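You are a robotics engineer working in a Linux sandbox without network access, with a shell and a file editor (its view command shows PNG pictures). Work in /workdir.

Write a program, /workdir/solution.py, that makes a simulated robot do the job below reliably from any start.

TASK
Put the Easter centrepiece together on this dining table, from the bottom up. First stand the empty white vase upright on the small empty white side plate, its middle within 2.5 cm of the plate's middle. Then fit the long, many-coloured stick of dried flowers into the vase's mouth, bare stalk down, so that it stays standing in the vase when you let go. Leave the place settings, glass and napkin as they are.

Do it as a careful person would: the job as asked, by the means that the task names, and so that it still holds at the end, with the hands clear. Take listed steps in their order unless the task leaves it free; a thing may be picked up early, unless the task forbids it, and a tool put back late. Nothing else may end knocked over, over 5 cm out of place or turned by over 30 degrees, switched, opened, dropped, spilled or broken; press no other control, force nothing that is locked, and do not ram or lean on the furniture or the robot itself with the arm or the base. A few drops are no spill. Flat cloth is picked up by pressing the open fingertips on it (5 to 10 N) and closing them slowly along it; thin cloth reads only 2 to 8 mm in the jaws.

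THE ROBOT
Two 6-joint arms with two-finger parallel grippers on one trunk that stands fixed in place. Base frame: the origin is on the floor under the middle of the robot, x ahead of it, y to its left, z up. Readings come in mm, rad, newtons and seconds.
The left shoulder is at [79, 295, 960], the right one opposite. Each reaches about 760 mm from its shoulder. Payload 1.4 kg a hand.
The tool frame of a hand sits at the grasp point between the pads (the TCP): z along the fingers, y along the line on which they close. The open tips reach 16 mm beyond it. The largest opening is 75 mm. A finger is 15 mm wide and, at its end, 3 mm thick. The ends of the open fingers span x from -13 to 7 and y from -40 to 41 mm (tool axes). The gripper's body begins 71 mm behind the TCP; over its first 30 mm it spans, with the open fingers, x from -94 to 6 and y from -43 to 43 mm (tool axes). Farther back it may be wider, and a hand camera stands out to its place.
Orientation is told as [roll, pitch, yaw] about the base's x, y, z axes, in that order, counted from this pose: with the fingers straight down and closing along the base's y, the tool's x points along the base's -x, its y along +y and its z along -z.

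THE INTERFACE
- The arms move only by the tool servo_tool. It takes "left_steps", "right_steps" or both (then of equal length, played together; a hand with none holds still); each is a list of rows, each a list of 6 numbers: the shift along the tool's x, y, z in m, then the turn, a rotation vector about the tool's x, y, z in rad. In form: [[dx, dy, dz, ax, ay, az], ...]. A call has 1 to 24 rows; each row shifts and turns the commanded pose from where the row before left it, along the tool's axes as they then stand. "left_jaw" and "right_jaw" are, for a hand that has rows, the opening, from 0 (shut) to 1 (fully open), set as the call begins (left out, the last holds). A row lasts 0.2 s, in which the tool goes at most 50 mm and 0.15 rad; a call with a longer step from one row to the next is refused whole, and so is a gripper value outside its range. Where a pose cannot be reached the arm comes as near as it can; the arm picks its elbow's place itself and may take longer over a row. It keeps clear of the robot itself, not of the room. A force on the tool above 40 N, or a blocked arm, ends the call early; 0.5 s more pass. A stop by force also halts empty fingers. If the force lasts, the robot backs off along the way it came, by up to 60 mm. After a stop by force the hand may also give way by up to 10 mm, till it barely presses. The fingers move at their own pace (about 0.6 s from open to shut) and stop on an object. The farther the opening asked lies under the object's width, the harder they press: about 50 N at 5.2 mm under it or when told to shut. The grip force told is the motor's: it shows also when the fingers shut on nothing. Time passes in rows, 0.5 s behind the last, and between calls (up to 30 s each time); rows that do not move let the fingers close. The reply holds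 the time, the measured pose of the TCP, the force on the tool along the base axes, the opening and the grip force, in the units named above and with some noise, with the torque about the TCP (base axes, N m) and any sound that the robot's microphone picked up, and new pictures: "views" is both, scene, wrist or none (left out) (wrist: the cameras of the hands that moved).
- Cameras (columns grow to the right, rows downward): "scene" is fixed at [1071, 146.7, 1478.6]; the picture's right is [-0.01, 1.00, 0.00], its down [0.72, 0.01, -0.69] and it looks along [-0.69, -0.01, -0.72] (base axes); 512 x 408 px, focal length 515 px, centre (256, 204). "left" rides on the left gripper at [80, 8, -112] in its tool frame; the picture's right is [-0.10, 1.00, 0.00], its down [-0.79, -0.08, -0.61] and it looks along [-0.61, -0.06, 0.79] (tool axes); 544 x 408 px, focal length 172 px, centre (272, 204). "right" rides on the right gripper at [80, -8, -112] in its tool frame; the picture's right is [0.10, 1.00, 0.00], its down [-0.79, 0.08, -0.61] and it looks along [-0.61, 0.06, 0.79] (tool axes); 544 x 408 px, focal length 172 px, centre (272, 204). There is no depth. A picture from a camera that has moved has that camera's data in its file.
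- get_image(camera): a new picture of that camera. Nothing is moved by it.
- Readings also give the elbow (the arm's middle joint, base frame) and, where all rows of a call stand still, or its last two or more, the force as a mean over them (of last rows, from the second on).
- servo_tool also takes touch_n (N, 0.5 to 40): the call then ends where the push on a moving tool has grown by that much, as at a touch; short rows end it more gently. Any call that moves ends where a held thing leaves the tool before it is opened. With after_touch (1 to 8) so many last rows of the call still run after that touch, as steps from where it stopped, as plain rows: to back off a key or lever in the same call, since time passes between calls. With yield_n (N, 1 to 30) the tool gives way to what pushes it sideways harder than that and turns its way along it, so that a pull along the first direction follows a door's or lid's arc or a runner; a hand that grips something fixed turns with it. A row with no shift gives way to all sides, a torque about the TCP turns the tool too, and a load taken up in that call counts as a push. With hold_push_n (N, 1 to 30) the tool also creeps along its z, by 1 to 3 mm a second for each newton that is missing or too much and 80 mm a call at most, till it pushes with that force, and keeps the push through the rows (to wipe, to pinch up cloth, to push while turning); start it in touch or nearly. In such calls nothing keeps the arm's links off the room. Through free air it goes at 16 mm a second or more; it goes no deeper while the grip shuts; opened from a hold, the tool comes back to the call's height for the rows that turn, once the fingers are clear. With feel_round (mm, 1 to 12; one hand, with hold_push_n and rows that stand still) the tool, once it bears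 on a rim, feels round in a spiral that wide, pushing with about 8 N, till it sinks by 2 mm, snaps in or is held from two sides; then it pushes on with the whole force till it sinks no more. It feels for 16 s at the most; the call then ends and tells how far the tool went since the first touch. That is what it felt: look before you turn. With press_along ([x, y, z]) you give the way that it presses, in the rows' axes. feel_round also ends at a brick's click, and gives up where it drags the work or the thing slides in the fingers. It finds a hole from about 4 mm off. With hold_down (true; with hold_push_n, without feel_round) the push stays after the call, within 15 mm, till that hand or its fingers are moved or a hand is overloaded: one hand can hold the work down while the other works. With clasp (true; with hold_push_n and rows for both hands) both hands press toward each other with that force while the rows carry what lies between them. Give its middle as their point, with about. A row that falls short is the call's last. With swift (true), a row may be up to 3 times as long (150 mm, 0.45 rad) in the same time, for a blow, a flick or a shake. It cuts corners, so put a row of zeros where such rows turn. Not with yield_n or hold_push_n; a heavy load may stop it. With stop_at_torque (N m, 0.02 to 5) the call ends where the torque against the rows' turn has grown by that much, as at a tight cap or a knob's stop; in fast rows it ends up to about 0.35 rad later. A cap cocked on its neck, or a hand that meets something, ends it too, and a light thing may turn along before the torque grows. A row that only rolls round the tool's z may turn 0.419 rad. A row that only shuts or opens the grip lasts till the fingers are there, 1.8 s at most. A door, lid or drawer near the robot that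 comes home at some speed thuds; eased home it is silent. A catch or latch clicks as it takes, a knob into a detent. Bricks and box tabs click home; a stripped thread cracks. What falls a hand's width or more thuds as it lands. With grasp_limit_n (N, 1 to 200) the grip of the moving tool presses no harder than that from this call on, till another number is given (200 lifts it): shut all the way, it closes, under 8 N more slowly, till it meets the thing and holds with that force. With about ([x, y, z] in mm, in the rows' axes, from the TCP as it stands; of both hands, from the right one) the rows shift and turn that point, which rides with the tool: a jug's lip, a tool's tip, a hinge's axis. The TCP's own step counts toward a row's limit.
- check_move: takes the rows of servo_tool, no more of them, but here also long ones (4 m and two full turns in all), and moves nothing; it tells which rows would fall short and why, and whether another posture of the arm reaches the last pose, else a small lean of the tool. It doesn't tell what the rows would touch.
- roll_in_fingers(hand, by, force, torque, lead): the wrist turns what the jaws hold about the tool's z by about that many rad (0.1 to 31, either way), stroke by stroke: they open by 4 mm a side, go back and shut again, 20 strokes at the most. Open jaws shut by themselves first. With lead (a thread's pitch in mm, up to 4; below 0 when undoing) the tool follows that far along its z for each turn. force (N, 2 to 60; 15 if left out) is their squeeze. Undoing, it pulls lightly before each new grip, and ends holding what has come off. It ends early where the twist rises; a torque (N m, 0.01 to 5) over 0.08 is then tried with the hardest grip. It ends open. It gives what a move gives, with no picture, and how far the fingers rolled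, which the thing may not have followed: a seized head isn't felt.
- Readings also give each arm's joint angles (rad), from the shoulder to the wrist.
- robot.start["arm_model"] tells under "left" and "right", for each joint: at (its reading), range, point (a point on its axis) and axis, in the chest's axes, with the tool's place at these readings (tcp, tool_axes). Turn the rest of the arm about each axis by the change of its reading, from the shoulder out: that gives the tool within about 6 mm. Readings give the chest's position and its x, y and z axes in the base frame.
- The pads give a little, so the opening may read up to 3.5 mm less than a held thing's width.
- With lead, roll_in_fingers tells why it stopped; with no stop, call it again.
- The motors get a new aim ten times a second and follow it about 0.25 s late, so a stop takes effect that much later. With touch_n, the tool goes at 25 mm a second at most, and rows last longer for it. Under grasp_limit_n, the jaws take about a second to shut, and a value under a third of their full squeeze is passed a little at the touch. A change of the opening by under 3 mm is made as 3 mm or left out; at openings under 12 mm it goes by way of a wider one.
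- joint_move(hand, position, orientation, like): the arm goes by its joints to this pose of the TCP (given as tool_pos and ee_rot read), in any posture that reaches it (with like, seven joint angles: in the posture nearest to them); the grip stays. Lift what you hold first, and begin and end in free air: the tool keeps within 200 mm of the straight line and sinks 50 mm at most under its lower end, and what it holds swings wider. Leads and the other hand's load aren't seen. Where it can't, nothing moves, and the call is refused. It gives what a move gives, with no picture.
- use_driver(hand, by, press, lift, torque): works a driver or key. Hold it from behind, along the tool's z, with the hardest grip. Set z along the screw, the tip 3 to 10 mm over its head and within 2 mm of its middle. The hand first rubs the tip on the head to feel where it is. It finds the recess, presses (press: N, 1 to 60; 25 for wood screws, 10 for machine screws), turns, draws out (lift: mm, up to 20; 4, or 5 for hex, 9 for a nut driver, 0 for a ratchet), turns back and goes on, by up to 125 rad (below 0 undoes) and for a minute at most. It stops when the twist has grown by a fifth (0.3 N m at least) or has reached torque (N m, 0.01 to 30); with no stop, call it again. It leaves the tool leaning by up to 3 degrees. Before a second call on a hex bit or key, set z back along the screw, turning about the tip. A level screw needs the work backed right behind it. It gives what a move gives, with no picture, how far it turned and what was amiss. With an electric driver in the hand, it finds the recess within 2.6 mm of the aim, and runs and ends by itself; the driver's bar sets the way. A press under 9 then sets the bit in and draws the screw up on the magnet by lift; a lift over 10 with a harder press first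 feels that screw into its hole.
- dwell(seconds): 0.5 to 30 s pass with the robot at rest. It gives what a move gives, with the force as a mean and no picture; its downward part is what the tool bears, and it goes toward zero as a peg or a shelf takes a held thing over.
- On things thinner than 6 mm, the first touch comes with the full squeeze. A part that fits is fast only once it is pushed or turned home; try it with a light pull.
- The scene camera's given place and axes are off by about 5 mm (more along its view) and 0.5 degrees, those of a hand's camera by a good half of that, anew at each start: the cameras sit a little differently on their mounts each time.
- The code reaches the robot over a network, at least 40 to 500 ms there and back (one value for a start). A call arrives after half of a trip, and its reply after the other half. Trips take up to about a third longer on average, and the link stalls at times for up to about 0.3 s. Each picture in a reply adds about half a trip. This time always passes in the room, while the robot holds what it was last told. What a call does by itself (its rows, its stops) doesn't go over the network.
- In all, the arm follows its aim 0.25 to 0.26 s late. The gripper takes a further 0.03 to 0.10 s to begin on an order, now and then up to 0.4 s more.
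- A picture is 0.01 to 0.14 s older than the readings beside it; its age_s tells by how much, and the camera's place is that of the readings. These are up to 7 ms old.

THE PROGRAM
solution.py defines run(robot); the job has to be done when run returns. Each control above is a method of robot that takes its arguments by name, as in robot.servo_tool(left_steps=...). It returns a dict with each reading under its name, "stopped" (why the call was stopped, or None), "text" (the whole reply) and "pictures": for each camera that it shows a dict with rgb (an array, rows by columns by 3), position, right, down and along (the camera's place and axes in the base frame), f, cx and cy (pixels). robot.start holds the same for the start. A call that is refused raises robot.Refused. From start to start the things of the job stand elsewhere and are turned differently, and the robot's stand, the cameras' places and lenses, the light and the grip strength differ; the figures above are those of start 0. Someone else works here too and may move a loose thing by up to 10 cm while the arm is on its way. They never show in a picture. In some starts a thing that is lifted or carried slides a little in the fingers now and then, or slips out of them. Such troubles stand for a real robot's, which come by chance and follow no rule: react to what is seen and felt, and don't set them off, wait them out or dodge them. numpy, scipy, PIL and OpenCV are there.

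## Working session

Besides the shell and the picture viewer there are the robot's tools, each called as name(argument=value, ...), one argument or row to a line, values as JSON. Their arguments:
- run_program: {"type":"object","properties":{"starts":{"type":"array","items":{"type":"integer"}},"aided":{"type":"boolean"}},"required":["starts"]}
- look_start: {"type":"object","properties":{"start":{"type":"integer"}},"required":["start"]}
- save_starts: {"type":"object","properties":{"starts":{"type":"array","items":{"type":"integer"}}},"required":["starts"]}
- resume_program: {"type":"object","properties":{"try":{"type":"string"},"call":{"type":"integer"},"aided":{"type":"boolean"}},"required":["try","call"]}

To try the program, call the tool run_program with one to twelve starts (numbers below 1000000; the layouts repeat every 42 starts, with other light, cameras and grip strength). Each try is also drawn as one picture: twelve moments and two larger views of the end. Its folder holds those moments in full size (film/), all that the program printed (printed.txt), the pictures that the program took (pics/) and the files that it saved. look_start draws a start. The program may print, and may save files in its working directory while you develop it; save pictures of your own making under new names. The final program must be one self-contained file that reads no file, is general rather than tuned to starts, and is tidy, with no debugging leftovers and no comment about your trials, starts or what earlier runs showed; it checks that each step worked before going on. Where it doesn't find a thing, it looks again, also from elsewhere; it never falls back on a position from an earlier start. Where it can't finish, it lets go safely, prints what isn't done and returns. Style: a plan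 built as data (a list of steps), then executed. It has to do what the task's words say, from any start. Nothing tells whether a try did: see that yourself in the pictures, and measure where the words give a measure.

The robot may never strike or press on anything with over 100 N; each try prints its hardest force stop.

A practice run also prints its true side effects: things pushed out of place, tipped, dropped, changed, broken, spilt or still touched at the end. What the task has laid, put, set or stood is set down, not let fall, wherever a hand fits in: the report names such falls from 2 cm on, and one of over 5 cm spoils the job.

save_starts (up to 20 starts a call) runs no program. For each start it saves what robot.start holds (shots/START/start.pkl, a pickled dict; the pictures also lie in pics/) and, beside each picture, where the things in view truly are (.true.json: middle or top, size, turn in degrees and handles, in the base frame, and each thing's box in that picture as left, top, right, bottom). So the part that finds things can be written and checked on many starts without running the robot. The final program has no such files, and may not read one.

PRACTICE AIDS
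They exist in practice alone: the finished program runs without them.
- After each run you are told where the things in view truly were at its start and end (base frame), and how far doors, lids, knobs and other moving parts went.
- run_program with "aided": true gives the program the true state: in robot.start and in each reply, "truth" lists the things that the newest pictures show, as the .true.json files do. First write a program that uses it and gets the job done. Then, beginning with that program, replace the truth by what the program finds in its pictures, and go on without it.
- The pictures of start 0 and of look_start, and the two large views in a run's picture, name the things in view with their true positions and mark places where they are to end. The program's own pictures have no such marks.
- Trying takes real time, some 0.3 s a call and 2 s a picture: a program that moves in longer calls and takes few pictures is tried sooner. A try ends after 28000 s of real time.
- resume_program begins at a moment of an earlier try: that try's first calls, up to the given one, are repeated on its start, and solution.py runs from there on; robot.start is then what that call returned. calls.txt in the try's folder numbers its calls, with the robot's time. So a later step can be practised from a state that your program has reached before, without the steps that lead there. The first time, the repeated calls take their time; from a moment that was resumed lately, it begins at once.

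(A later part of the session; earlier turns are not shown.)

```bash
cd /workdir && cat src/c_vision.py src/d_rig.py
```

```text
# -------------------------------------------------------------------- vision

EDGE_BINS = 12
UNSEEN = 0.25
# Colour name: hue range in degrees, least saturation, least brightness.
COLOURS = {"runner": (135, 195, 0.18, 10), "purple": (240, 300, 0.2, 25), "magenta": (320, 358, 0.42, 25),
           "leaf": (65, 120, 0.35, 15), "straw": (26, 56, 0.24, 55), "daffodil": (25, 56, 0.62, 45)}

Eye = namedtuple("Eye", "position axes")


def ramp(x, low, high):
    return np.clip((x - low) / (high - low), 0, 1)


def in_camera(eye, points):
    return (points - eye.position[:, None]) @ eye.axes.transpose(0, 2, 1)


class View:
    """A picture as colour maps and directed edges, with the camera that took it."""

    def __init__(self, camera, shot, joints=None):
        self.camera, self.joints = camera, joints
        self.told = self.eye = Eye(np.array([shot["position"]], float),
                                   np.array([[shot["right"], shot["down"], shot["along"]]], float))
        self.focal, self.centre = float(shot["f"]), np.array([shot["cx"], shot["cy"]], float) - 0.5
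        image = self.white_balanced(np.asarray(shot["rgb"], np.float32)[..., :3])
        self.height, self.width = image.shape[:2]
        hue, saturation, value = cv2.split(cv2.cvtColor(cv2.GaussianBlur(image, (0, 0), 0.8), cv2.COLOR_RGB2HSV))
        self.maps = {name: ramp(hue, low - 5, low + 5) * ramp(hue, high + 5, high - 5)
                     * ramp(saturation, least - 0.05, least + 0.05) * ramp(value, 0.8 * dim, 1.2 * dim)
                     for name, (low, high, least, dim) in COLOURS.items()}
        self.maps["pale"] = ramp(saturation, 0.28, 0.18) * ramp(value, 55, 80)
        robot = (value < 55) & (saturation * value < 9)
        self.hidden = cv2.dilate(cv2.morphologyEx(robot.astype(np.uint8), cv2.MORPH_OPEN, np.ones((7, 7))),
                                 np.ones((5, 5))) > 0
        self.edges = self.edge_distances(image.mean(2))
        self.blurred = {}

    @staticmethod
    def white_balanced(image):
        brightness, top = image.mean(2), image.max(2)
        greyish = (np.ptp(image, axis=2) < 0.3 * top) & (top < 250) & (top > 5)
        if greyish.sum() < 100:
            return image
        white = np.median(image[greyish & (brightness >= np.percentile(brightness[greyish], 70))], axis=0)
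        return image * (200 / white)

    def edge_distances(self, grey):
        """For each way that an edge can brighten: the distance to the nearest such edge of something pale."""
        smooth = cv2.GaussianBlur(grey, (0, 0), 0.9)
        dx, dy = (cv2.Sobel(smooth, cv2.CV_32F, *order) for order in ((1, 0), (0, 1)))
        edges = cv2.Canny((4 * dx).astype(np.int16), (4 * dy).astype(np.int16), 60, 130, L2gradient=True) > 0
        edges &= (cv2.dilate(self.maps["pale"], np.ones((5, 5))) > 0.5) & ~self.hidden
        way = np.arctan2(dy, dx)
        return np.array([cv2.distanceTransform((~(edges & (np.cos(way - a) > 0.9))).astype(np.uint8), cv2.DIST_L2, 5)
                         for a in np.arange(EDGE_BINS) * 2 * np.pi / EDGE_BINS])

    def project(self, eye, points):
        local = in_camera(eye, points)
        return self.centre + self.focal * local[..., :2] / np.maximum(local[..., 2:], 1e-3)

    def on_level(self, pixels, z):
        """Where the rays through these pixels meet a level plane."""
        (position,), (axes,) = self.eye
        rays = np.c_[(pixels - self.centre) / self.focal, np.ones(len(pixels))] @ axes
        return position + rays * ((z - position[2]) / np.minimum(rays[:, 2:], -1e-3))

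    def indices(self, pixels):
        column = np.clip(pixels[..., 0] + 0.5, 0, self.width - 1).astype(np.intp)
        row = np.clip(pixels[..., 1] + 0.5, 0, self.height - 1).astype(np.intp)
        return row, column, (column > 0) & (column < self.width - 1) & (row > 0) & (row < self.height - 1)

    def colour(self, name, pixels, blur):
        blur = max(0.5, round(2 * blur) / 2)
        if (name, blur) not in self.blurred:
            self.blurred[name, blur] = cv2.GaussianBlur(self.maps[name], (0, 0), blur)
        flat = np.clip(pixels, -50, 5000).reshape(len(pixels), -1, 2).astype(np.float32)
        return cv2.remap(self.blurred[name, blur], flat, None, cv2.INTER_LINEAR).reshape(pixels.shape[:-1])

    def trace(self, eye, line, blur, darker=0.0):
        """How well each piece of a line lies on an edge that is brighter on its left."""
        pixels = self.project(eye, line)
        step = np.diff(pixels, axis=1)
        row, column, inside = self.indices(pixels[:, 1:] - step / 2)
        way = np.rint(np.arctan2(-step[..., 0], step[..., 1]) * (EDGE_BINS / 2 / np.pi)).astype(np.intp)
        fit = 1 / (1 + (self.edges[way % EDGE_BINS, row, column] / blur) ** 2)
        if darker:
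            other = self.edges[(way + EDGE_BINS // 2) % EDGE_BINS, row, column]
            fit = np.maximum(fit, darker / (1 + (other / blur) ** 2))
        return np.where(inside & ~self.hidden[row, column], fit, UNSEEN)


def circle(centre, front, side, radius, angles):
    return centre[:, None] + radius * (np.cos(angles)[..., None] * front[:, None]
                                       + np.sin(angles)[..., None] * side[:, None])


def vase_fit(view, eye, vase, blur):
    """Rates upright or leaning vases by the two edges of the rim, the outline and the pale body."""
    foot, axis = np.broadcast_arrays(*vase, eye.position)[:2]
    to_eye = eye.position - foot
    level = to_eye - axis * dot(to_eye, axis)
    front = unit(level)
    side = np.cross(axis, front)
    mouth, whole = foot + VASE_HEIGHT * axis, np.linspace(0, 2 * np.pi, 29)
    half = np.arccos(np.clip(VASE_RADIUS / np.maximum(length(level), 1), 0, 1))[:, None]
    low, high = (circle(centre, front, side, radius, half * np.array([-1, 1]))
                 for centre, radius in ((foot, VASE_FOOT), (mouth, VASE_RADIUS)))
    flanks = low[:, :, None] + np.linspace(0.08, 0.97, 10)[:, None] * (high - low)[:, :, None]
    base = circle(foot + 4 * axis, front, side, VASE_FOOT, 0.9 * half * np.linspace(-1, 1, 13))
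    edges = np.concatenate([
        view.trace(eye, circle(mouth, front, side, VASE_RADIUS, whole), blur, 0.6),
        view.trace(eye, circle(mouth, front, side, VASE_BORE, -whole), blur),
        view.trace(eye, flanks[:, 0, ::-1], blur, 0.7),
        view.trace(eye, flanks[:, 1], blur, 0.7),
        view.trace(eye, base, blur, 0.7)], axis=1)
    body = np.concatenate([circle(foot + z * axis, front, side, VASE_RADIUS, 0.6 * half * np.linspace(-1, 1, 4))
                           for z in (20, 60, 100)], axis=1)
    return edges.mean(1) - 0.5 * view.colour("runner", view.project(eye, body), 1).mean(1)


def plate_fit(view, eye, centre, blur):
    """Rates side plates by their outline and their plain pale face."""
    centre = np.broadcast_arrays(centre, eye.position)[0] + PLATE_HEIGHT * UP
    front, side, whole = np.eye(3)[:1], np.eye(3)[1:2], np.linspace(0, 2 * np.pi, 49)
    outline = view.trace(eye, circle(centre, front, side, PLATE_RADIUS, whole), blur + 0.5)
    face, around = (view.project(eye, circle(centre, front, side, PLATE_RADIUS + gap, whole[::3])) for gap in (-12, 8))
    return (0.8 * outline.mean(1) - 0.5 * view.colour("runner", face, 1).mean(1)
            + 0.2 * view.colour("runner", around, 1).mean(1))


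def stick_fit(view, eye, stick, blur):
    """Rates sticks by each band's colour on them against that colour beside them."""
    tip, along = np.broadcast_arrays(*stick, eye.position)[:2]
    to_eye = eye.position - tip
    front = unit(to_eye - along * dot(to_eye, along))
    side = np.cross(along, front)
    total = weights = 0
    for name, start, end, radius in STICK_BANDS:
        count = int((end - start) / 7)
        places = start + (np.arange(count) + 0.5) * (end - start) / count
        across = np.array([[0.65, -0.75], [1, 0], [0.65, 0.75], [0, -1 - 5 / radius], [0, 1 + 5 / radius]]) * radius
        section = across[:, :1] * front[:, None] + across[:, 1:] * side[:, None]
        points = (tip[:, None] + places[:, None] * along[:, None])[:, :, None] + section[:, None]
        seen = view.colour(name, view.project(eye, points.reshape(len(tip), -1, 3)), blur).reshape(len(tip), count, 5)
        weight = 0.6 if name == "straw" else 1.0
        total = total + weight * (seen[..., :3].mean(2) - seen[..., 3:].mean(2)).sum(1)
        weights += weight * count
    return total / weights


def napkin_fit(view, eye, napkin, blur):
    """Rates standing napkins by the daffodils on their wings and the runner around their feet."""
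    fold, inward = napkin.fold[:, None], heading(napkin.heading)[:, None]
    across = np.cross(UP, inward)
    wings = [NAPKIN_WING[0] * inward + sign * NAPKIN_WING[1] * across for sign in (-1, 1)]

    def mean(name, places):
        out, up = np.array(places).T[..., None]
        points = np.concatenate([fold + out * wing + up * NAPKIN_HEIGHT * UP for wing in wings], axis=1)
        return view.colour(name, view.project(eye, points), blur).mean(1)

    printed = [(a, b) for a in (0.2, 0.3, 0.4, 0.5, 0.6) for b in (0.12, 0.22, 0.32, 0.42, 0.52) if a + b < 0.86]
    border = [(a, b) for a in np.linspace(0.04, 0.85, 8) for b in (0.04, 0.92 - a)] + [(0.04, b) for b in (0.3, 0.6)]
    outside = [(a, b) for a in np.linspace(0, 1, 8) for b in (-0.07, 1.08 - a)]
    return (mean("daffodil", printed) - mean("daffodil", outside)
            - 0.7 * mean("runner", border) + 0.5 * mean("runner", outside))


def blur_at(progress, coarse):
    return coarse ** (1 - progress)


def best_of(rate, seeds, spread, coarse=3.0, keep=3, apart=30.0):
    """Refines the most promising seeds that lie apart; gives (parameters, rating) pairs, best first."""
    values = np.concatenate([rate(seeds[k:k + 2000], coarse) for k in range(0, len(seeds), 2000)])
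    found = []
    for _ in range(keep):
        seed = seeds[values.argmax()]
        found.append(maximise(lambda x, progress: rate(x, blur_at(progress, coarse)), seed, spread,
                              rounds=4 + len(spread)))
        values = np.where(length(seeds[:, :2] - seed[:2]) < apart, -np.inf, values)
        if not np.isfinite(values.max()):
            break
    return sorted(found, key=lambda f: -f[1])


def jointly(fit, views, thing, blur):
    return np.mean([fit(view, view.eye, thing, blur) for view in views], axis=0)


def spots(centre, reach, step):
    offsets = np.arange(-reach, reach + 1, step)
    points = np.stack(grid(offsets, offsets), -1)
    return centre[:2] + points[length(points) <= reach]


def tinted_pixels(view, name, count):
    pixels = np.argwhere(view.maps[name] > 0.6)[:, ::-1]
    return pixels[np.linspace(0, len(pixels) - 1, min(count, len(pixels))).astype(int)].astype(float)


def locate_vase(views, centre, reach, level=TABLE):
    def vase(x):
        return Vase(vector(x[..., 0], x[..., 1], level), UP)
    x, rating = best_of(lambda x, blur: jointly(vase_fit, views, vase(x), blur),
                        spots(centre, reach, 6 if reach > 50 else 3), [4, 4])[0]
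    return vase(x), rating


def locate_plate(views, centre, reach):
    def plate(x):
        return vector(x[..., 0], x[..., 1], TABLE)
    x, rating = best_of(lambda x, blur: jointly(plate_fit, views, plate(x), blur), spots(centre, reach, 7), [4, 4])[0]
    return plate(x), rating


def lying_stick(x):
    """From the place of its point of balance and its heading."""
    along = heading(x[..., 2])
    return Stick(vector(x[..., 0], x[..., 1], TABLE + STICK_RADIUS) - STICK_BALANCE * along, along)


def lying_seeds(view):
    seeds = [np.zeros((1, 3))]
    for name, start, end, _ in STICK_BANDS[1:4]:
        places = view.on_level(tinted_pixels(view, name, 25), TABLE + 1.5 * STICK_RADIUS)
        index, angle = grid(np.arange(len(places)), degrees(0, 354, 6))
        seeds.append(np.c_[(places[index] + (STICK_BALANCE - (start + end) / 2) * heading(angle))[:, :2], angle])
    return np.concatenate(seeds)


def locate_lying_stick(views):
    x, rating = best_of(lambda x, blur: jointly(stick_fit, views, lying_stick(x), blur),
                        np.concatenate([lying_seeds(view) for view in views]), [6, 6, 0.05], keep=2, apart=15)[0]
    return lying_stick(x), rating


def locate_napkins(view, centre, reach):
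    def napkin(x):
        return Napkin(vector(x[..., 0], x[..., 1], TABLE), x[..., 2])
    places = view.on_level(tinted_pixels(view, "daffodil", 150), TABLE + 50)
    places = places[length(places[:, :2] - centre[:2]) < reach]
    if not len(places):
        return []
    index, angle, sign = grid(np.arange(len(places)), degrees(0, 345, 15), [-1, 1])
    wing = NAPKIN_WING[0] * heading(angle) + (sign * NAPKIN_WING[1])[:, None] * heading(angle + np.pi / 2)
    seeds = np.c_[(places[index] - 0.35 * wing)[:, :2], angle]
    found = best_of(lambda x, blur: napkin_fit(view, view.eye, napkin(x), blur + 0.5), seeds, [10, 10, 0.15],
                    keep=6, apart=40)
    return [(napkin(x), rating) for x, rating in found]



# --------------------------------------------------------------- calibration

CAMERAS = ("scene", "left", "right")
# A camera's errors: its arm's six joint readings, the arm's place, the turn and the shift of its mount.
JOINTS, ARM_SHIFT, MOUNT_TURN, MOUNT_SHIFT, ERRORS = slice(0, 6), slice(6, 9), slice(9, 12), slice(12, 15), 15
HAND_ERRORS = np.r_[np.radians([0.7, 1.5, 2.0, 3.5, 2.5, 3.0]), 6, 6, 5, 0.005, 0.005, 0.005, 1.5, 1, 1]
SCENE_ERRORS = np.r_[HAND_ERRORS[:9], 0.008, 0.008, 0.008, 4, 4, 8]
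DRIFT = np.r_[np.radians([0.05, 0.1, 0.15, 0.2, 0.2, 0.2]), np.zeros(9)]

# What is known of a kind of thing: how to rate it, how numbers place it on the table, and its landmarks.
Kind = namedtuple("Kind", "fit placed numbers marks least")
KINDS = {
    "vase": Kind(vase_fit, lambda x, vase: Vase(vector(x[..., 0], x[..., 1], vase.foot[2]), UP),
                 lambda vase: vase.foot[:2],
                 lambda vase: np.stack([vase.foot, vase.foot + VASE_HEIGHT * vase.axis], -2), 0.4),
    "plate": Kind(plate_fit, lambda x, plate: vector(x[..., 0], x[..., 1], TABLE), lambda plate: plate[:2],
                  lambda plate: (plate + PLATE_HEIGHT * UP)[..., None, :], 0.5),
    "stick": Kind(stick_fit, lambda x, stick: lying_stick(x),
                  lambda stick: np.r_[(stick.tip + STICK_BALANCE * stick.along)[:2], bearing(stick.along)],
                  lambda stick: np.stack([stick.tip + s * stick.along for s in (90, 280)], -2), 0.35)}
Sighting = namedtuple("Sighting", "view name marks rating")


def sight(view, name, thing):
    """Where a thing's landmarks lie before the camera, from this picture alone."""
    kind = KINDS[name]
    marks = kind.marks(thing)
    centre, (position,), (axes,) = marks.mean(0), *view.eye
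    reach = length(centre - position)
    turned = swing(axes[2], unit(centre - position)) @ axes.T
    spread = np.array([0.02, 0.02, 0.02, 3 * reach / view.focal, 3 * reach / view.focal, 0.03 * reach])

    def eyes(x):
        rotation = spin(x[:, :3])
        return Eye(centre + rotation @ (position - centre) + x[:, 3:] @ turned.T, axes @ rotation.transpose(0, 2, 1))

    def score(x, progress):
        return kind.fit(view, eyes(x), thing, blur_at(progress, 3)) - 0.004 * ((x / spread) ** 2).sum(1)

    x, rating = maximise(score, np.zeros(6), spread, rounds=12, samples=160)
    return Sighting(view, name, in_camera(eyes(x[None]), marks[None])[0], rating)


class Rig:
    """A running estimate of the errors in the joint readings and the cameras' mounts."""

    def __init__(self):
        self.errors = np.zeros(len(CAMERAS) * ERRORS)
        self.covariance = np.diag(np.r_[SCENE_ERRORS, HAND_ERRORS, HAND_ERRORS] ** 2)

    @staticmethod
    def part(camera):
        return np.arange(ERRORS) + ERRORS * CAMERAS.index(camera)

    def errors_of(self, camera):
        return self.errors[self.part(camera)]

    @staticmethod
    def eyes(view, errors):
        position, axes = view.told
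        if view.camera in BASES:
            read = forward(BASES[view.camera], view.joints)
            true = forward(BASES[view.camera] + errors[:, ARM_SHIFT], view.joints + errors[:, JOINTS])
            change = true.rotation @ read.rotation.T
            position, axes = true.position + change @ (position[0] - read.position), axes @ change.transpose(0, 2, 1)
        return Eye(position + (errors[:, None, MOUNT_SHIFT] @ axes)[:, 0], spin(errors[:, MOUNT_TURN]) @ axes)

    def place(self, views):
        for view in views:
            view.eye = self.eyes(view, self.errors_of(view.camera)[None])

    def align(self, view, things):
        """Moves a hand's camera, as far as its joints are in doubt, until it shows the things where they are."""
        part = self.part(view.camera)
        doubt = np.linalg.cholesky(self.covariance[np.ix_(part, part)])[:, JOINTS]

        def eyes(z):
            return self.eyes(view, self.errors[part] + z @ doubt.T)

        def score(z, progress):
            eye, blur = eyes(z), blur_at(progress, 8)
            return sum(KINDS[name].fit(view, eye, thing, blur) for name, thing in things.items()) - 0.01 * dot(z, z)[:, 0]

        view.eye = eyes(maximise(score, np.zeros(6), np.full(6, 1.3), rounds=16, samples=400)[0][None])

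    def learn(self, sightings, things):
        """Takes in what was seen at one moment; gives the things as all its pictures together place them."""
        names = sorted({s.name for s in sightings})
        numbers = [KINDS[name].numbers(things[name]) for name in names]
        count = self.errors.size
        ends = count + np.cumsum([len(n) for n in numbers])
        drift = np.diag(np.tile(DRIFT, len(CAMERAS)) ** 2)
        known = np.pad(np.linalg.inv(self.covariance + drift), (0, ends[-1] - count)) + 1e-6 * np.eye(ends[-1])

        def placed(x, name):
            k = names.index(name)
            return KINDS[name].placed(x[..., ends[k] - len(numbers[k]):ends[k]], things[name])

        def misses(x, s):
            local = in_camera(self.eyes(s.view, x[:, self.part(s.view.camera)]), KINDS[s.name].marks(placed(x, s.name)))
            ray, reach = unit(s.marks), length(s.marks)[:, None]
            deep = dot(local - s.marks, ray)
            return ((local - s.marks - deep * ray) / np.hypot(0.7 * reach / s.view.focal, 1)
                    + deep * ray / (0.025 * reach)).reshape(len(x), -1)

        x = before = np.concatenate([self.errors, *numbers])
        for tolerance in (30, 15, 8, 4, 3, 3):
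            information, pull = known.copy(), known @ (before - x)
            for s in sightings:
                miss = misses(x + np.vstack([0 * x, 1e-4 * np.eye(len(x))]), s)
                slope, trust = (miss[1:] - miss[0]) / 1e-4, 1 / (1 + (miss[0] @ miss[0]) / tolerance ** 2)
                information, pull = information + trust * slope @ slope.T, pull - trust * slope @ miss[0]
            x = x + np.linalg.solve(information, pull)
        self.errors, self.covariance = x[:count], np.linalg.inv(information)[:count, :count]
        self.last = [(s.view.camera[0] + s.name[0], round(s.rating, 2), np.round(misses(x[None], s)[0], 1).tolist()) for s in sightings]
        return {name: placed(x, name) for name in names}
```

```bash
cd /workdir && cat src/e_motion.py src/f_planning.py
```

```text
# -------------------------------------------------------------------- motion

FULL_OPENING = 75.0
JOINT_FRICTION = np.radians([0.15, 0.5, 0.4, 0.6, 0.25, 0.25])
JOINT_STIFFNESS = np.array([80.0, 80.0, 40.0, 10.0, 10.0, 10.0])
FAST, STEADY, SLOW = 35, 18, 8  # mm a row
STILL = [0.0] * 6


class Arm:
    """One arm, moved by its true joint angles.

    The commands lead these by the joints' friction, by the sag under a load
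    and by a trim that the readings give.
    """

    def __init__(self, robot, side, rig):
        self.robot, self.side, self.rig = robot, side, rig
        self.reply, self.opening = robot.start, FULL_OPENING
        self.weight, self.load_point, self.lead = 0.0, np.zeros(3), np.zeros(6)
        self.command, self.aim, self.trim = self.read_pose(), self.read_joints(), np.zeros(6)
        self.trail = []
        self.lens = View(side, robot.start["pictures"][side])
        self.mount = Eye((self.lens.eye.position[0] - self.command.position) @ self.command.rotation,
                         self.lens.eye.axes[0] @ self.command.rotation)

    def read(self, name):
        return self.reply[f"{self.side}_{name}"]

    def read_pose(self):
        return Pose(np.array(self.read("tool_pos"), float),
                    Rotation.from_euler("xyz", self.read("ee_rot")).as_matrix() @ FINGERS_DOWN)

    def read_joints(self):
        return inverse(BASES[self.side], self.read_pose())

    @property
    def base(self):
        return BASES[self.side] + self.rig.errors_of(self.side)[ARM_SHIFT]

    @property
    def misreading(self):
        return self.rig.errors_of(self.side)[JOINTS]

    @property
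    def joints(self):
        return self.read_joints() + self.misreading

    @property
    def pose(self):
        return forward(self.base, self.joints)

    def margin(self, joints):
        """How far these angles are from the limits, both as they truly are and as they would be read."""
        return np.minimum(joint_margin(joints), joint_margin(joints - self.misreading))

    def solve(self, pose):
        return inverse(self.base, pose)

    def sag(self, joints):
        pose = forward(self.base, joints + np.vstack([np.zeros(6), 1e-3 * np.eye(6)]))
        heights = (pose.position + pose.rotation @ self.load_point)[:, 2]
        return self.weight * (heights[1:] - heights[0]) / JOINT_STIFFNESS

    def rows_to(self, aim, pace):
        self.lead = np.clip(self.lead + 2 * (aim - self.aim), -JOINT_FRICTION, JOINT_FRICTION)
        self.aim = aim
        goal = forward(BASES[self.side], within_limits(aim + self.lead + self.trim + self.sag(aim)))
        shift, twist = goal.position - self.command.position, rotvec_of(self.command.rotation.T @ goal.rotation)
        count = int(np.ceil(max(length(shift) / pace, 250 * length(twist) / pace, 1e-6)))
        rows = [[*map(float, (self.command.rotation @ spin(twist * k / count)).T @ shift / count / 1000),
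                 *map(float, twist / count)] for k in range(count)]
        self.command = goal
        return rows

    def send(self, rows, **options):
        for k in range(0, len(rows), 24):
            self.reply = self.robot.servo_tool(**{f"{self.side}_steps": rows[k:k + 24]}, **options,
                                               **{f"{self.side}_jaw": self.opening / FULL_OPENING})
            if self.reply["stopped"]:
                self.command, self.aim, self.trim = self.read_pose(), self.read_joints(), np.zeros(6)
                raise Setback(self.reply["stopped"])

    def follow(self, path, pace=FAST):
        aims = [joints - self.misreading for joints in path]
        self.trail += aims
        self.send([row for aim in aims for row in self.rows_to(aim, pace)])

    def line(self, goal):
        """Joint angles along the straight way from the present aim to a pose."""
        start = forward(self.base, self.aim + self.misreading)
        shift, twist = goal.position - start.position, rotvec_of(goal.rotation @ start.rotation.T)
        t = np.linspace(0, 1, 2 + int(max(length(shift), 250 * length(twist)) / 7.5))[1:, None]
        return self.solve(Pose(start.position + t * shift, spin(t * twist) @ start.rotation))

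    def move(self, goal, pace=STEADY):
        path = self.line(goal)
        if self.margin(path[-1]) < 0:
            raise Setback("the pose is out of reach")
        self.follow(path[::-1][::pace // SLOW][::-1], pace)

    def miss(self):
        """From where the tool should be to where it is."""
        return self.read_pose().position - forward(BASES[self.side], self.aim).position

    def settle(self, tolerance=2.0):
        """In free air: trims the commands until the tool is where it should be."""
        for _ in range(3):
            error = self.aim - self.read_joints()
            if length(self.miss()) < tolerance and np.abs(error).max() < 0.02:
                break
            self.trim = np.clip(self.trim + error, -0.08, 0.08)
            self.send(self.rows_to(self.aim, SLOW))

    def bear(self, weight, point):
        """Takes up or gives off a load without moving the aim."""
        self.weight, self.load_point, self.trim = weight, point, np.zeros(6)
        self.send(self.rows_to(self.aim, SLOW))

    def set_jaws(self, opening, force=200):
        self.opening = opening
        self.send([STILL] * 8, grasp_limit_n=force)


# ------------------------------------------------------------------ planning

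ROOMY, TIGHT = 45.0, 12.0
PLINTH_FRONT, PLINTH_TOP = 155.0, 880.0
MAST = [0, 0, 50, 0, 2000, 0]
# Balls that cover the hand, in the tool frame: x, y, z, radius. A finger's y counts from its pad.
FINGER_BALLS = np.array([[0, 2, 8, 8], [-8, 5, -14, 13], [-14, 10, -40, 20], [-65, 13, -55, 26]])
BODY_BALLS = np.array([[-12, -25, -75, 21], [-12, 25, -75, 21], [-75, -25, -75, 22], [-75, 25, -75, 22],
                       [-44, 0, -110, 30], [-44, 0, -150, 30], [-44, 0, -185, 32], [-95, 0, -170, 40],
                       [25, 0, -125, 8], [55, 0, -125, 8], [87, 0, -123, 18]])
# Balls on the upper arm, the forearm and the wrist: link, share of its length, radius.
LINK_BALLS = ((0, 0.4, 50), (0, 0.7, 50), (1, 0, 55), (1, 0.25, 55), (1, 0.5, 50), (1, 0.75, 45), (2, 0, 42), (2, 1, 38))
# Balls along a thing's axis: distance from its foot or tip, radius.
AXIS_BALLS = {Vase: np.array([[50, 52], [85, 53], [110, 53]]),
              Stick: np.array([[s, 5 if s < 110 else STICK_RADIUS] for s in np.linspace(5, 345, 15)])}

VASE_HOVER, VASE_CARRY, PINCH_OPENING = 90.0, 42.0, 45.0
STICK_HOVER, STICK_LIFT, STICK_OPENING, WITHDRAW = 100.0, 180.0, 56.0, 90.0
# The stick's way into the vase: its lean, its tip's offset towards the lean, its tip's height over the foot.
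INSERTION = ((np.radians(12), -5, 160), (np.radians(18), -18, 70), (np.radians(27), -33, VASE_FLOOR + 2))


def with_radius(centres, radius):
    return np.concatenate([centres, np.broadcast_to(radius, centres.shape[:-1])[..., None]], -1)


def in_base(pose, points):
    return pose.position[..., None, :] + points @ np.swapaxes(pose.rotation, -1, -2)


def thing_balls(thing):
    (origin, axis), (places, radii) = thing, AXIS_BALLS[type(thing)].T
    return with_radius(origin[..., None, :] + places[:, None] * axis[..., None, :], radii)


def arm_balls(base, joints, opening):
    """The balls of the fingers, and those of the rest of the arm."""
    places, pose = skeleton(base, joints)
    fingers = np.vstack([(FINGER_BALLS + [0, opening / 2, 0, 0]) * [1, sign, 1, 1] for sign in (-1, 1)])
    links = np.stack([with_radius(places[k] + share * (places[k + 1] - places[k]), radius)
                      for k, share, radius in LINK_BALLS], -2)
    fingers, body = (with_radius(in_base(pose, balls[:, :3]), balls[:, 3]) for balls in (fingers, BODY_BALLS))
    return fingers, np.concatenate([body, links], -2)


def columns_of(thing):
    """A thing as upright columns: x, y, radius, bottom, top, rounding."""
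    if isinstance(thing, Vase):
        return [[*(thing.foot + VASE_HEIGHT * thing.axis)[:2], VASE_RADIUS, 0, thing.foot[2] + VASE_HEIGHT, 0]]
    if isinstance(thing, Stick):
        return ball_columns(thing_balls(thing))
    if isinstance(thing, Napkin):
        inward = heading(thing.heading)
        wings = [NAPKIN_WING[0] * inward + sign * NAPKIN_WING[1] * np.cross(UP, inward) for sign in (-1, 1)]
        return ([[*(thing.fold + t * wing)[:2], 4, 0, TABLE + (1 - t) * NAPKIN_HEIGHT, 0]
                 for wing in wings for t in np.linspace(0, 0.9, 6)]
                + [[*(thing.fold + GLASS_OFFSET * inward)[:2], GLASS_RADIUS, 0, TABLE + GLASS_HEIGHT, 0]])
    return [[*thing[:2], PLATE_RADIUS, 0, TABLE + PLATE_HEIGHT, 0]]


def ball_columns(balls):
    return [[x, y, 0, z, z, radius] for x, y, z, radius in balls]


class Room:
    """One arm among the things, the other arm and the robot's own stand. Gaps are in mm."""

    def __init__(self, arm, other, things):
        self.arm = arm
        self.columns = np.array([MAST, *ball_columns(np.vstack(arm_balls(other.base, other.joints, 0)) + [0, 0, 0, 20]),
                                 *(column for thing in things for column in columns_of(thing))], np.float32)

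    def gap(self, balls, floor=SETTINGS_TOP):
        x, y, z, radius = np.moveaxis(balls.astype(np.float32), -1, 0)
        gap = np.minimum(z - floor, np.hypot(np.maximum(x - PLINTH_FRONT, 0), np.maximum(z - PLINTH_TOP, 0)))
        for cx, cy, size, bottom, top, rounding in self.columns:
            out, off = np.sqrt((x - cx) ** 2 + (y - cy) ** 2) - size, np.maximum(z - top, bottom - z)
            gap = np.minimum(gap, np.sqrt(np.maximum(out, 0) ** 2 + np.maximum(off, 0) ** 2)
                             + np.minimum(np.maximum(out, off), 0) - rounding)
        return (gap - radius).min(-1)

    def arm_gap(self, joints, opening, held=None, floor=SETTINGS_TOP):
        """The least gap around the arm and what it holds; nearness to a joint's limit counts as a small gap."""
        gap = np.minimum(600 * self.arm.margin(joints), 3 * ROOMY)
        fingers, rest = arm_balls(self.arm.base, joints[gap > -ROOMY], opening)
        gaps = [gap[gap > -ROOMY], self.gap(fingers, floor), self.gap(rest)]
        if held is not None:
            balls = thing_balls(held)
            centres = in_base(forward(self.arm.base, joints[gap > -ROOMY]), balls[:, :3])
            gaps.append(self.gap(with_radius(centres, balls[:, 3]), floor))
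        gap[gap > -ROOMY] = np.min(gaps, axis=0)
        return gap

    def pose_gap(self, poses, opening):
        """The least gap over several poses of a hand that may come down to the table."""
        return np.min([self.arm_gap(self.arm.solve(pose), opening, floor=0) for pose in poses], axis=0)


def raised(pose, height):
    return Pose(pose.position + height * UP, pose.rotation)


def withdrawn(pose):
    return Pose(pose.position - WITHDRAW * pose.rotation[..., 2], pose.rotation)


def pick(arrays, index):
    return type(arrays)(*(a[index] for a in arrays))


def hand_pose(held, point, attitude):
    """The tool's pose that has a held thing's foot or tip at this point and its axis along the attitude's z."""
    origin, axis = held
    side = unit(np.array([0.0, 1.0, 0.0]) - axis * axis[..., 1:2])
    rotation = attitude @ np.stack([np.cross(side, axis), side, axis], -2)
    return Pose(point - apply(rotation, origin), rotation)


def clear_path(start, goal, spread, gaps):
    """The straight way between two sets of numbers, bent as little as keeps it clear."""
    t, spread = np.linspace(0, 1, 21)[:, None], np.tile(spread, 2)

    def paths(x):
        once, twice = np.split(x[:, None], 2, axis=-1)
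        return start + t * (goal - start) + np.sin(np.pi * t) * once + np.sin(2 * np.pi * t) * twice

    def score(x, _):
        return -(np.maximum(ROOMY - gaps(paths(x)), 0) ** 2).mean(1) - 3 * ((x / spread) ** 2).sum(1)

    for scale, samples in ((1, 96), (2.5, 400)):
        path = paths(maximise(score, 0 * spread, scale * spread, rounds=9, samples=samples)[0][None])
        gap = gaps(path)[0]
        if gap.min() > min(2 * TIGHT, gap[0] - 3, gap[-1] - 3):
            return path[0, 1:]
    raise Setback("no clear way")


def plan_route(room, goal, opening, held=None):
    path = clear_path(room.arm.joints, goal, np.array([0.15, 0.2, 0.25, 0.25, 0.25, 0.25]),
                      lambda joints: room.arm_gap(joints, opening, held))
    return path[::-1][::int(np.clip(1.4 / np.abs(path - path[-1]).max(), 1, 20))][::-1]


def plan_post(room, targets, scene, shunned):
    """Joint angles at which a hand's camera sees the targets and the arm hinders neither work nor the scene camera."""
    arm = room.arm
    sights = unit(scene - targets)

    def score(joints, _=None):
        pose = forward(arm.base, joints)
        eye = Eye(pose.position + pose.rotation @ arm.mount.position, arm.mount.axes @ pose.rotation.transpose(0, 2, 1))
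        u, v = np.moveaxis(arm.lens.project(eye, targets[None]) / [arm.lens.width, arm.lens.height], -1, 0)
        seen = ramp(np.min([u, 1 - u, v, 0.43 - v], axis=0), -0.15, 0.04).mean(1)
        balls = np.concatenate(arm_balls(arm.base, joints, 0), -2)[..., None, :]
        offsets, radius = balls[..., :3] - targets, balls[..., 3]
        hindrance = [(length(offsets[..., :2]) - radius).min((1, 2)) - 200,
                     (np.sign(arm.base[1]) * balls[..., 1] - radius).min((1, 2)) - 120,
                     (length(offsets - sights * dot(offsets, sights)) - radius).min((1, 2)) - 50,
                     2 * (room.arm_gap(joints, FULL_OPENING) - 90), eye.position[:, 2] - 1030,
                     *(length(eye.position - place) - 150 for place in shunned)]
        return (300 * seen - 0.15 * length(eye.position[:, None] - targets).mean(1) + np.minimum(hindrance, 0).sum(0)
                - 4 * length(joints - arm.joints))

    seeds = np.random.default_rng(0).uniform([-1.3, -1.2, 0.6, -1.3, -1.3, -1.5], [1.3, 0.8, 2.6, 1.3, 1.3, 1.5], (3000, 6))
    values = score(seeds)
    joints, best = max((maximise(score, seeds[k], np.full(6, 0.15), rounds=8, samples=120)
                        for k in np.argsort(-values)[:3]), key=lambda found: found[1])
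    return joints if best > score(arm.joints[None])[0] + 15 else None


# The vase is pinched by its wall, at the side, with the fingers tilted as much as the reach needs.

def rim_pinches(side, tilt):
    """The vase in the tool's frame, for a pinch on this side with this tilt."""
    depth = np.interp(tilt, np.radians([30, 45, 58, 66]), [20, 17, 12, 9])
    ahead = (7 / np.cos(tilt) + depth * np.tan(tilt) - 13) / 2
    to_tool = FINGERS_DOWN @ turn(1, tilt)
    return Vase(apply(to_tool, -vector(ahead, side * (VASE_RADIUS + VASE_BORE) / 2, VASE_HEIGHT - depth)), to_tool @ UP)


def best_yaws(room, held, foot):
    """For each hold of the vase: the best heading for the hand with the vase at this place, and its merit."""
    swivel = degrees(-90, 90, 7.5)
    yaws = bearing(foot - room.arm.base) + swivel
    pose = hand_pose(Vase(held.foot[:, None], held.axis[:, None]), foot, turn(2, yaws))
    gaps = room.pose_gap([raised(pose, height) for height in (0, VASE_CARRY, VASE_HOVER)], PINCH_OPENING)
    merits = np.where(gaps > TIGHT, np.minimum(gaps, ROOMY) - 8 * swivel ** 2, -np.inf)
    return yaws[merits.argmax(1)], merits.max(1)


def plan_pinch(room, vase, spot):
    """Merit, hold and the hand's heading for taking the vase to a spot."""
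    side, tilt = grid([-1, 1], degrees(27, 69, 3))
    held = rim_pinches(side, tilt)
    (yaws, taking), (_, leaving) = best_yaws(room, held, vase.foot), best_yaws(room, held, spot)
    merits = taking + leaving - 80 * (tilt - np.radians(42)) ** 2
    return merits.max(), pick(held, merits.argmax()), yaws[merits.argmax()]


def plan_carry(room, held, foot, yaw):
    """The way of the upright vase from where it hangs to this place and heading."""
    arm = room.arm
    start = np.r_[in_base(arm.pose, held.foot[None])[0], bearing(arm.pose.rotation[:, 1]) - np.pi / 2]
    start[3] = yaw + (start[3] - yaw + np.pi) % (2 * np.pi) - np.pi

    def joints(x):
        return arm.solve(hand_pose(held, x[..., :3], turn(2, x[..., 3])))

    def gaps(x):
        pose = forward(arm.base, joints(x))
        balls = thing_balls(Vase(x[..., :3], np.broadcast_to(UP, pose.position.shape)))
        return np.minimum(room.arm_gap(joints(x), 0), room.gap(balls, TABLE) + 15)

    return joints(clear_path(start, np.r_[foot, yaw], np.array([20, 20, 8, 0.25]), gaps))


# The stick is taken across, from above, with the fingertips just over the table.

StickGrip = namedtuple("StickGrip", "held spin place")


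def stick_grips(places):
    """Grips at these distances from the tip, with the hand either way round, leaning and rolled."""
    place, way, lean, roll = grid(places, [-1, 1], degrees(-20, 30, 10), degrees(-10, 10, 10))
    along = vector(way * np.cos(lean), 0, -np.sin(lean))
    below = 16 * np.cos(lean) + 6.5 * np.abs(np.sin(lean)) + 30 * np.abs(np.sin(roll)) + 1.5 - STICK_RADIUS
    held = Stick(vector(0, 0, below / np.cos(lean)) - place[:, None] * along, along)
    return StickGrip(held, roll + np.pi * (way > 0), place), 25 * np.abs(roll) + 10 * np.abs(lean - 0.2)


def grip_at(grips, k):
    return StickGrip(pick(grips.held, k), grips.spin[k], grips.place[k])


def grip_pose(grip, stick):
    lean = np.arccos(stick.along[2])
    return hand_pose(grip.held, stick.tip, turn(2, bearing(stick.along)) @ turn(1, lean) @ turn(2, grip.spin))


def grip_gaps(room, grips, stick, heights):
    """The gaps of each grip on the way down; the camera and the hand's body must also clear the stick itself."""
    pose = grip_pose(grips, stick)
    return room.pose_gap([raised(pose, height) for height in heights], STICK_OPENING)


def insertion_poses(held, vase, azimuth, twist):
    return [hand_pose(held, vase.foot + offset * heading(azimuth) + height * UP,
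                      turn(2, azimuth) @ turn(1, lean) @ turn(2, twist)) for lean, offset, height in INSERTION]


def plan_insertion(room, held, vase, joints):
    """Merit, the way that the stick will lean and the hand's twist about it, near the given joint angles."""
    azimuth, twist = grid(degrees(0, 345, 15), degrees(0, 345, 15))
    poses = insertion_poses(held, vase, azimuth, twist)
    gaps = room.pose_gap([*poses, withdrawn(poses[-1])], FULL_OPENING)
    merits = np.where(gaps > TIGHT, np.minimum(gaps, ROOMY) - 6 * length(room.arm.solve(poses[0]) - joints), -np.inf)
    return merits.max(), azimuth[merits.argmax()], twist[merits.argmax()]


def plan_stick_pick(room, stick, vase, farthest):
    """Merit and grip for lifting the stick and standing it in the vase."""
    grips, awkward = stick_grips([s for s in (196, 226, 257, 289) if s < farthest])
    gaps = grip_gaps(room, grips, stick, (0, 35, STICK_HOVER, STICK_LIFT))
    merits = np.where(gaps > 1.5 * TIGHT, np.minimum(gaps, ROOMY) - awkward - 0.15 * np.abs(grips.place - STICK_BALANCE), -np.inf)
    best = -np.inf, None
    for k in np.argsort(-merits)[:min(8, np.isfinite(merits).sum())]:
        grip = grip_at(grips, k)
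        lifted = room.arm.solve(raised(grip_pose(grip, stick), STICK_LIFT))
        best = max(best, (merits[k] + plan_insertion(room, grip.held, vase, lifted)[0], grip), key=lambda plan: plan[0])
    return best


def slid(stick, distance):
    return Stick(stick.tip - distance * stick.along, stick.along)


def plan_stick_drag(room, stick, distance):
    """Merit, grip and length of the best stroke that draws the stick along itself, at most by this distance."""
    grips, awkward = stick_grips([25, 50, 75, 100, 135, 165, 196, 226, 257, 289])
    gaps, best = np.inf, (-np.inf, None, 0)
    for stroke in np.linspace(0, distance, 1 + int(abs(distance) / 20)):
        gaps = np.minimum(gaps, grip_gaps(room, grips, slid(stick, stroke), (0, 35, STICK_HOVER)))
        merits = np.where(gaps > 1.5 * TIGHT, abs(stroke) + np.minimum(gaps, ROOMY) - awkward, -np.inf)
        if stroke:
            best = max(best, (merits.max(), grip_at(grips, merits.argmax()), stroke), key=lambda plan: plan[0])
    return best
```

```bash
cd /workdir && cat mock.py t15.py devvis.py show.py pv.py; ls runs
```

```text
import pickle
from devvis import *
from show import truth
class Fake:
    def __init__(s,n): s.start=pickle.load(open(f'shots/{n}/start.pkl','rb'))
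def put(arm,q):
    P=forward(BASES[arm.side],q-arm.misreading);arm.reply=dict(arm.reply);arm.reply[arm.side+'_tool_pos']=P.position;arm.reply[arm.side+'_ee_rot']=Rotation.from_matrix(P.rotation@FINGERS_DOWN).as_euler('xyz');arm.aim=q-arm.misreading
def setup(n):
    r=Fake(n);rig=Rig();L,R=(Arm(r,s,rig) for s in BASES);T=things_of(truth(n))
    u=-T['stick'].along;c=T['stick'].tip-179*u;nap=Napkin((c-14*u+26*np.cross(UP,u))*[1,1,0]+TABLE*UP,bearing(u)+np.pi/2)
    return r,L,R,T,nap
import sys,time
from mock import *
np.set_printoptions(precision=0,suppress=True,linewidth=170)
for n in map(int,sys.argv[1:]):
    r,L,R,T,nap=setup(n);print('== start',n,'scene',r.start['pictures']['scene']['position'])
    v,p,st=T['vase'],T['plate'],T['stick']
    targets=np.array([p,p+300*UP,v.foot,v.foot+120*UP,st.tip,st.tip+300*st.along])
    for a,o in ((L,R),(R,L)):
        t0=time.time();room=Room(a,o,[v,p,st,nap]);q=plan_post(room,targets,r.start['pictures']['scene']['position'],[]);t1=time.time()
        path=plan_route(room,q,75);put(a,q);P=a.pose;eye=Eye((P.position+P.rotation@a.mount.position)[None],(a.mount.axes@P.rotation.T)[None])
        print(a.side,f'{t1-t0:.1f}s {time.time()-t1:.1f}s',np.round(q,2).tolist(),'cam',eye.position[0],'tcp',P.position,a.lens.project(eye,targets[None])[0].astype(int).tolist(),len(path),room.arm_gap(path,75).min())
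    spot=p+PLATE_WELL*UP
    for a,o in ((L,R),(R,L)):
        t0=time.time();room=Room(a,o,[p,st,nap]);m,held,yaw=plan_pinch(room,v,spot)
        if np.isfinite(m):
            y2,m2=best_yaws(room,Vase(held.foot[None],held.axis[None]),spot)
            print(' vase',a.side,f'{time.time()-t0:.1f}s merit {m:.0f} side {-np.sign(held.foot[1])} tilt {np.degrees(np.arccos(-held.axis[2])):.0f} yaw {np.degrees(yaw):.0f} -> {np.degrees(y2[0]):.0f} {m2[0]:.0f}')
    v2=Vase(spot,UP)
    for a,o in ((L,R),(R,L)):
        room=Room(a,o,[p,v2,nap])
        for D in (0,80,120,160,200,240):
            t0=time.time();m,g=plan_stick_pick(room,slid(st,D),v2,300)
            if np.isfinite(m):
                mi,az,tw=plan_insertion(room,g.held,v2,a.solve(raised(grip_pose(g,slid(st,D)),180)))
                print(' stick',a.side,D,f'{time.time()-t0:.1f}s merit {m:.0f} s {g.place} along {np.round(g.held.along,2).tolist()} spin {np.degrees(g.spin):.0f} ins {mi:.0f} az {np.degrees(az):.0f} tw {np.degrees(tw):.0f}')
        m,g,D=plan_stick_drag(room,st,200)
        if np.isfinite(m): print(' drag',a.side,f'{m:.0f} s {g.place} along {np.round(g.held.along,2).tolist()} D {D}')
from lib import *
import cv2
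def things_of(T):
    T={t['name']:t for t in reversed(T) if 'centre' in t}
    out={}
    if 'vase' in T: out['vase']=Vase(np.array(T['vase']['centre'])-60*UP,UP)
    if 'side plate' in T: out['plate']=np.r_[T['side plate']['centre'][:2],TABLE]
    if 'dried flower palm' in T:
        t=T['dried flower palm'];a=heading(np.radians(t['yaw']));out['stick']=Stick(np.array(t['centre'])-179*a,a)
    return out
def draw(im,view,vase=None,plate=None,stick=None,napkin=None,col=(0,0,255),k=1):
    def line(P):
        px=(view.project(view.eye,np.asarray(P)[None])[0]+.5)*k-.5
        cv2.polylines(im,[np.clip(px*16,-1e5,1e5).astype(np.int32)],False,col,1,cv2.LINE_AA,4)
    a=np.linspace(0,2*np.pi,60)
    if vase is not None:
        f=unit(np.cross(vase.axis,[1,0,0]));s=np.cross(vase.axis,f)
        for z,r in ((0,VASE_RADIUS),(VASE_HEIGHT,VASE_RADIUS)): line(circle((vase.foot+z*vase.axis)[None],f[None],s[None],r,a)[0])
    if plate is not None: line(circle((plate+PLATE_HEIGHT*UP)[None],np.eye(3)[:1],np.eye(3)[1:2],PLATE_RADIUS,a)[0])
    if stick is not None:
        side=unit(np.cross(stick.along,view.eye.position[0]-stick.tip))
        for n,s,e,r in STICK_BANDS: line([stick.tip+t*stick.along+g*r*side for t,g in ((s,1),(e,1),(e,-1),(s,-1),(s,1))])
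    if napkin is not None:
        i=heading(napkin.heading);c=np.cross(UP,i)
        for g in (-1,1): line([napkin.fold,napkin.fold+NAPKIN_HEIGHT*UP,napkin.fold+NAPKIN_WING[0]*i+g*NAPKIN_WING[1]*c,napkin.fold])
    return im
def bgr(shot,k=1):
    im=np.ascontiguousarray(np.asarray(shot['rgb'])[...,::-1])
    return cv2.resize(im,None,fx=k,fy=k,interpolation=cv2.INTER_CUBIC) if k!=1 else im
import pickle,json,sys,numpy as np,cv2
def truth(s):
    T={}
    for c in ('scene','left','right'):
        for t in json.load(open(f'shots/{s}/pics/000_{c}.true.json'))['things']:
            if 'centre' in t: T.setdefault((t['name'],tuple(t['centre'])),t)
    return list(T.values())
if __name__=='__main__':
  for s in range(60):
    d=pickle.load(open(f'shots/{s}/start.pkl','rb'))
    T=truth(s)
    o=[]
    for n in ('vase','side plate','dried flower palm','tall glass','folded daffodil napkin'):
        for t in T:
            if t['name']==n: o.append(f"{n[:5]} {[int(x) for x in t['centre']]} {int(t['yaw']) if n[0] in 'df' else ''}"+(str([int(x) for x in t['size']]) if n[0] in 'vsd' else ''))
    print(s,' | '.join(o), d['pictures']['scene']['position'], d['chest position'])
import sys,cv2,glob
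from mont import montage
# usage: pv.py run cols scale name[:x0,y0,x1,y1] ...
run=glob.glob('runs/'+sys.argv[1]+'*')[0];cols=int(sys.argv[2]);sc=float(sys.argv[3]);ims=[]
for a in sys.argv[4:]:
    n,_,b=a.partition(':')
    im=cv2.imread(f'{run}/pics/{n}.png' if '/' not in n else f'{run}/{n}')
    if b:
        x0,y0,x1,y1=map(int,b.split(','));im=im[y0:y1,x0:x1].copy()
    cv2.putText(im,n,(2,12),0,0.4,(0,0,255),1);ims.append(im)
cv2.imwrite('v/c.png',montage(ims,cols,sc))
004_start0
005_start0
006_start0
007_start0
008_start0
009_start2
009_start48
009_start7
010_start48
010_start6
```

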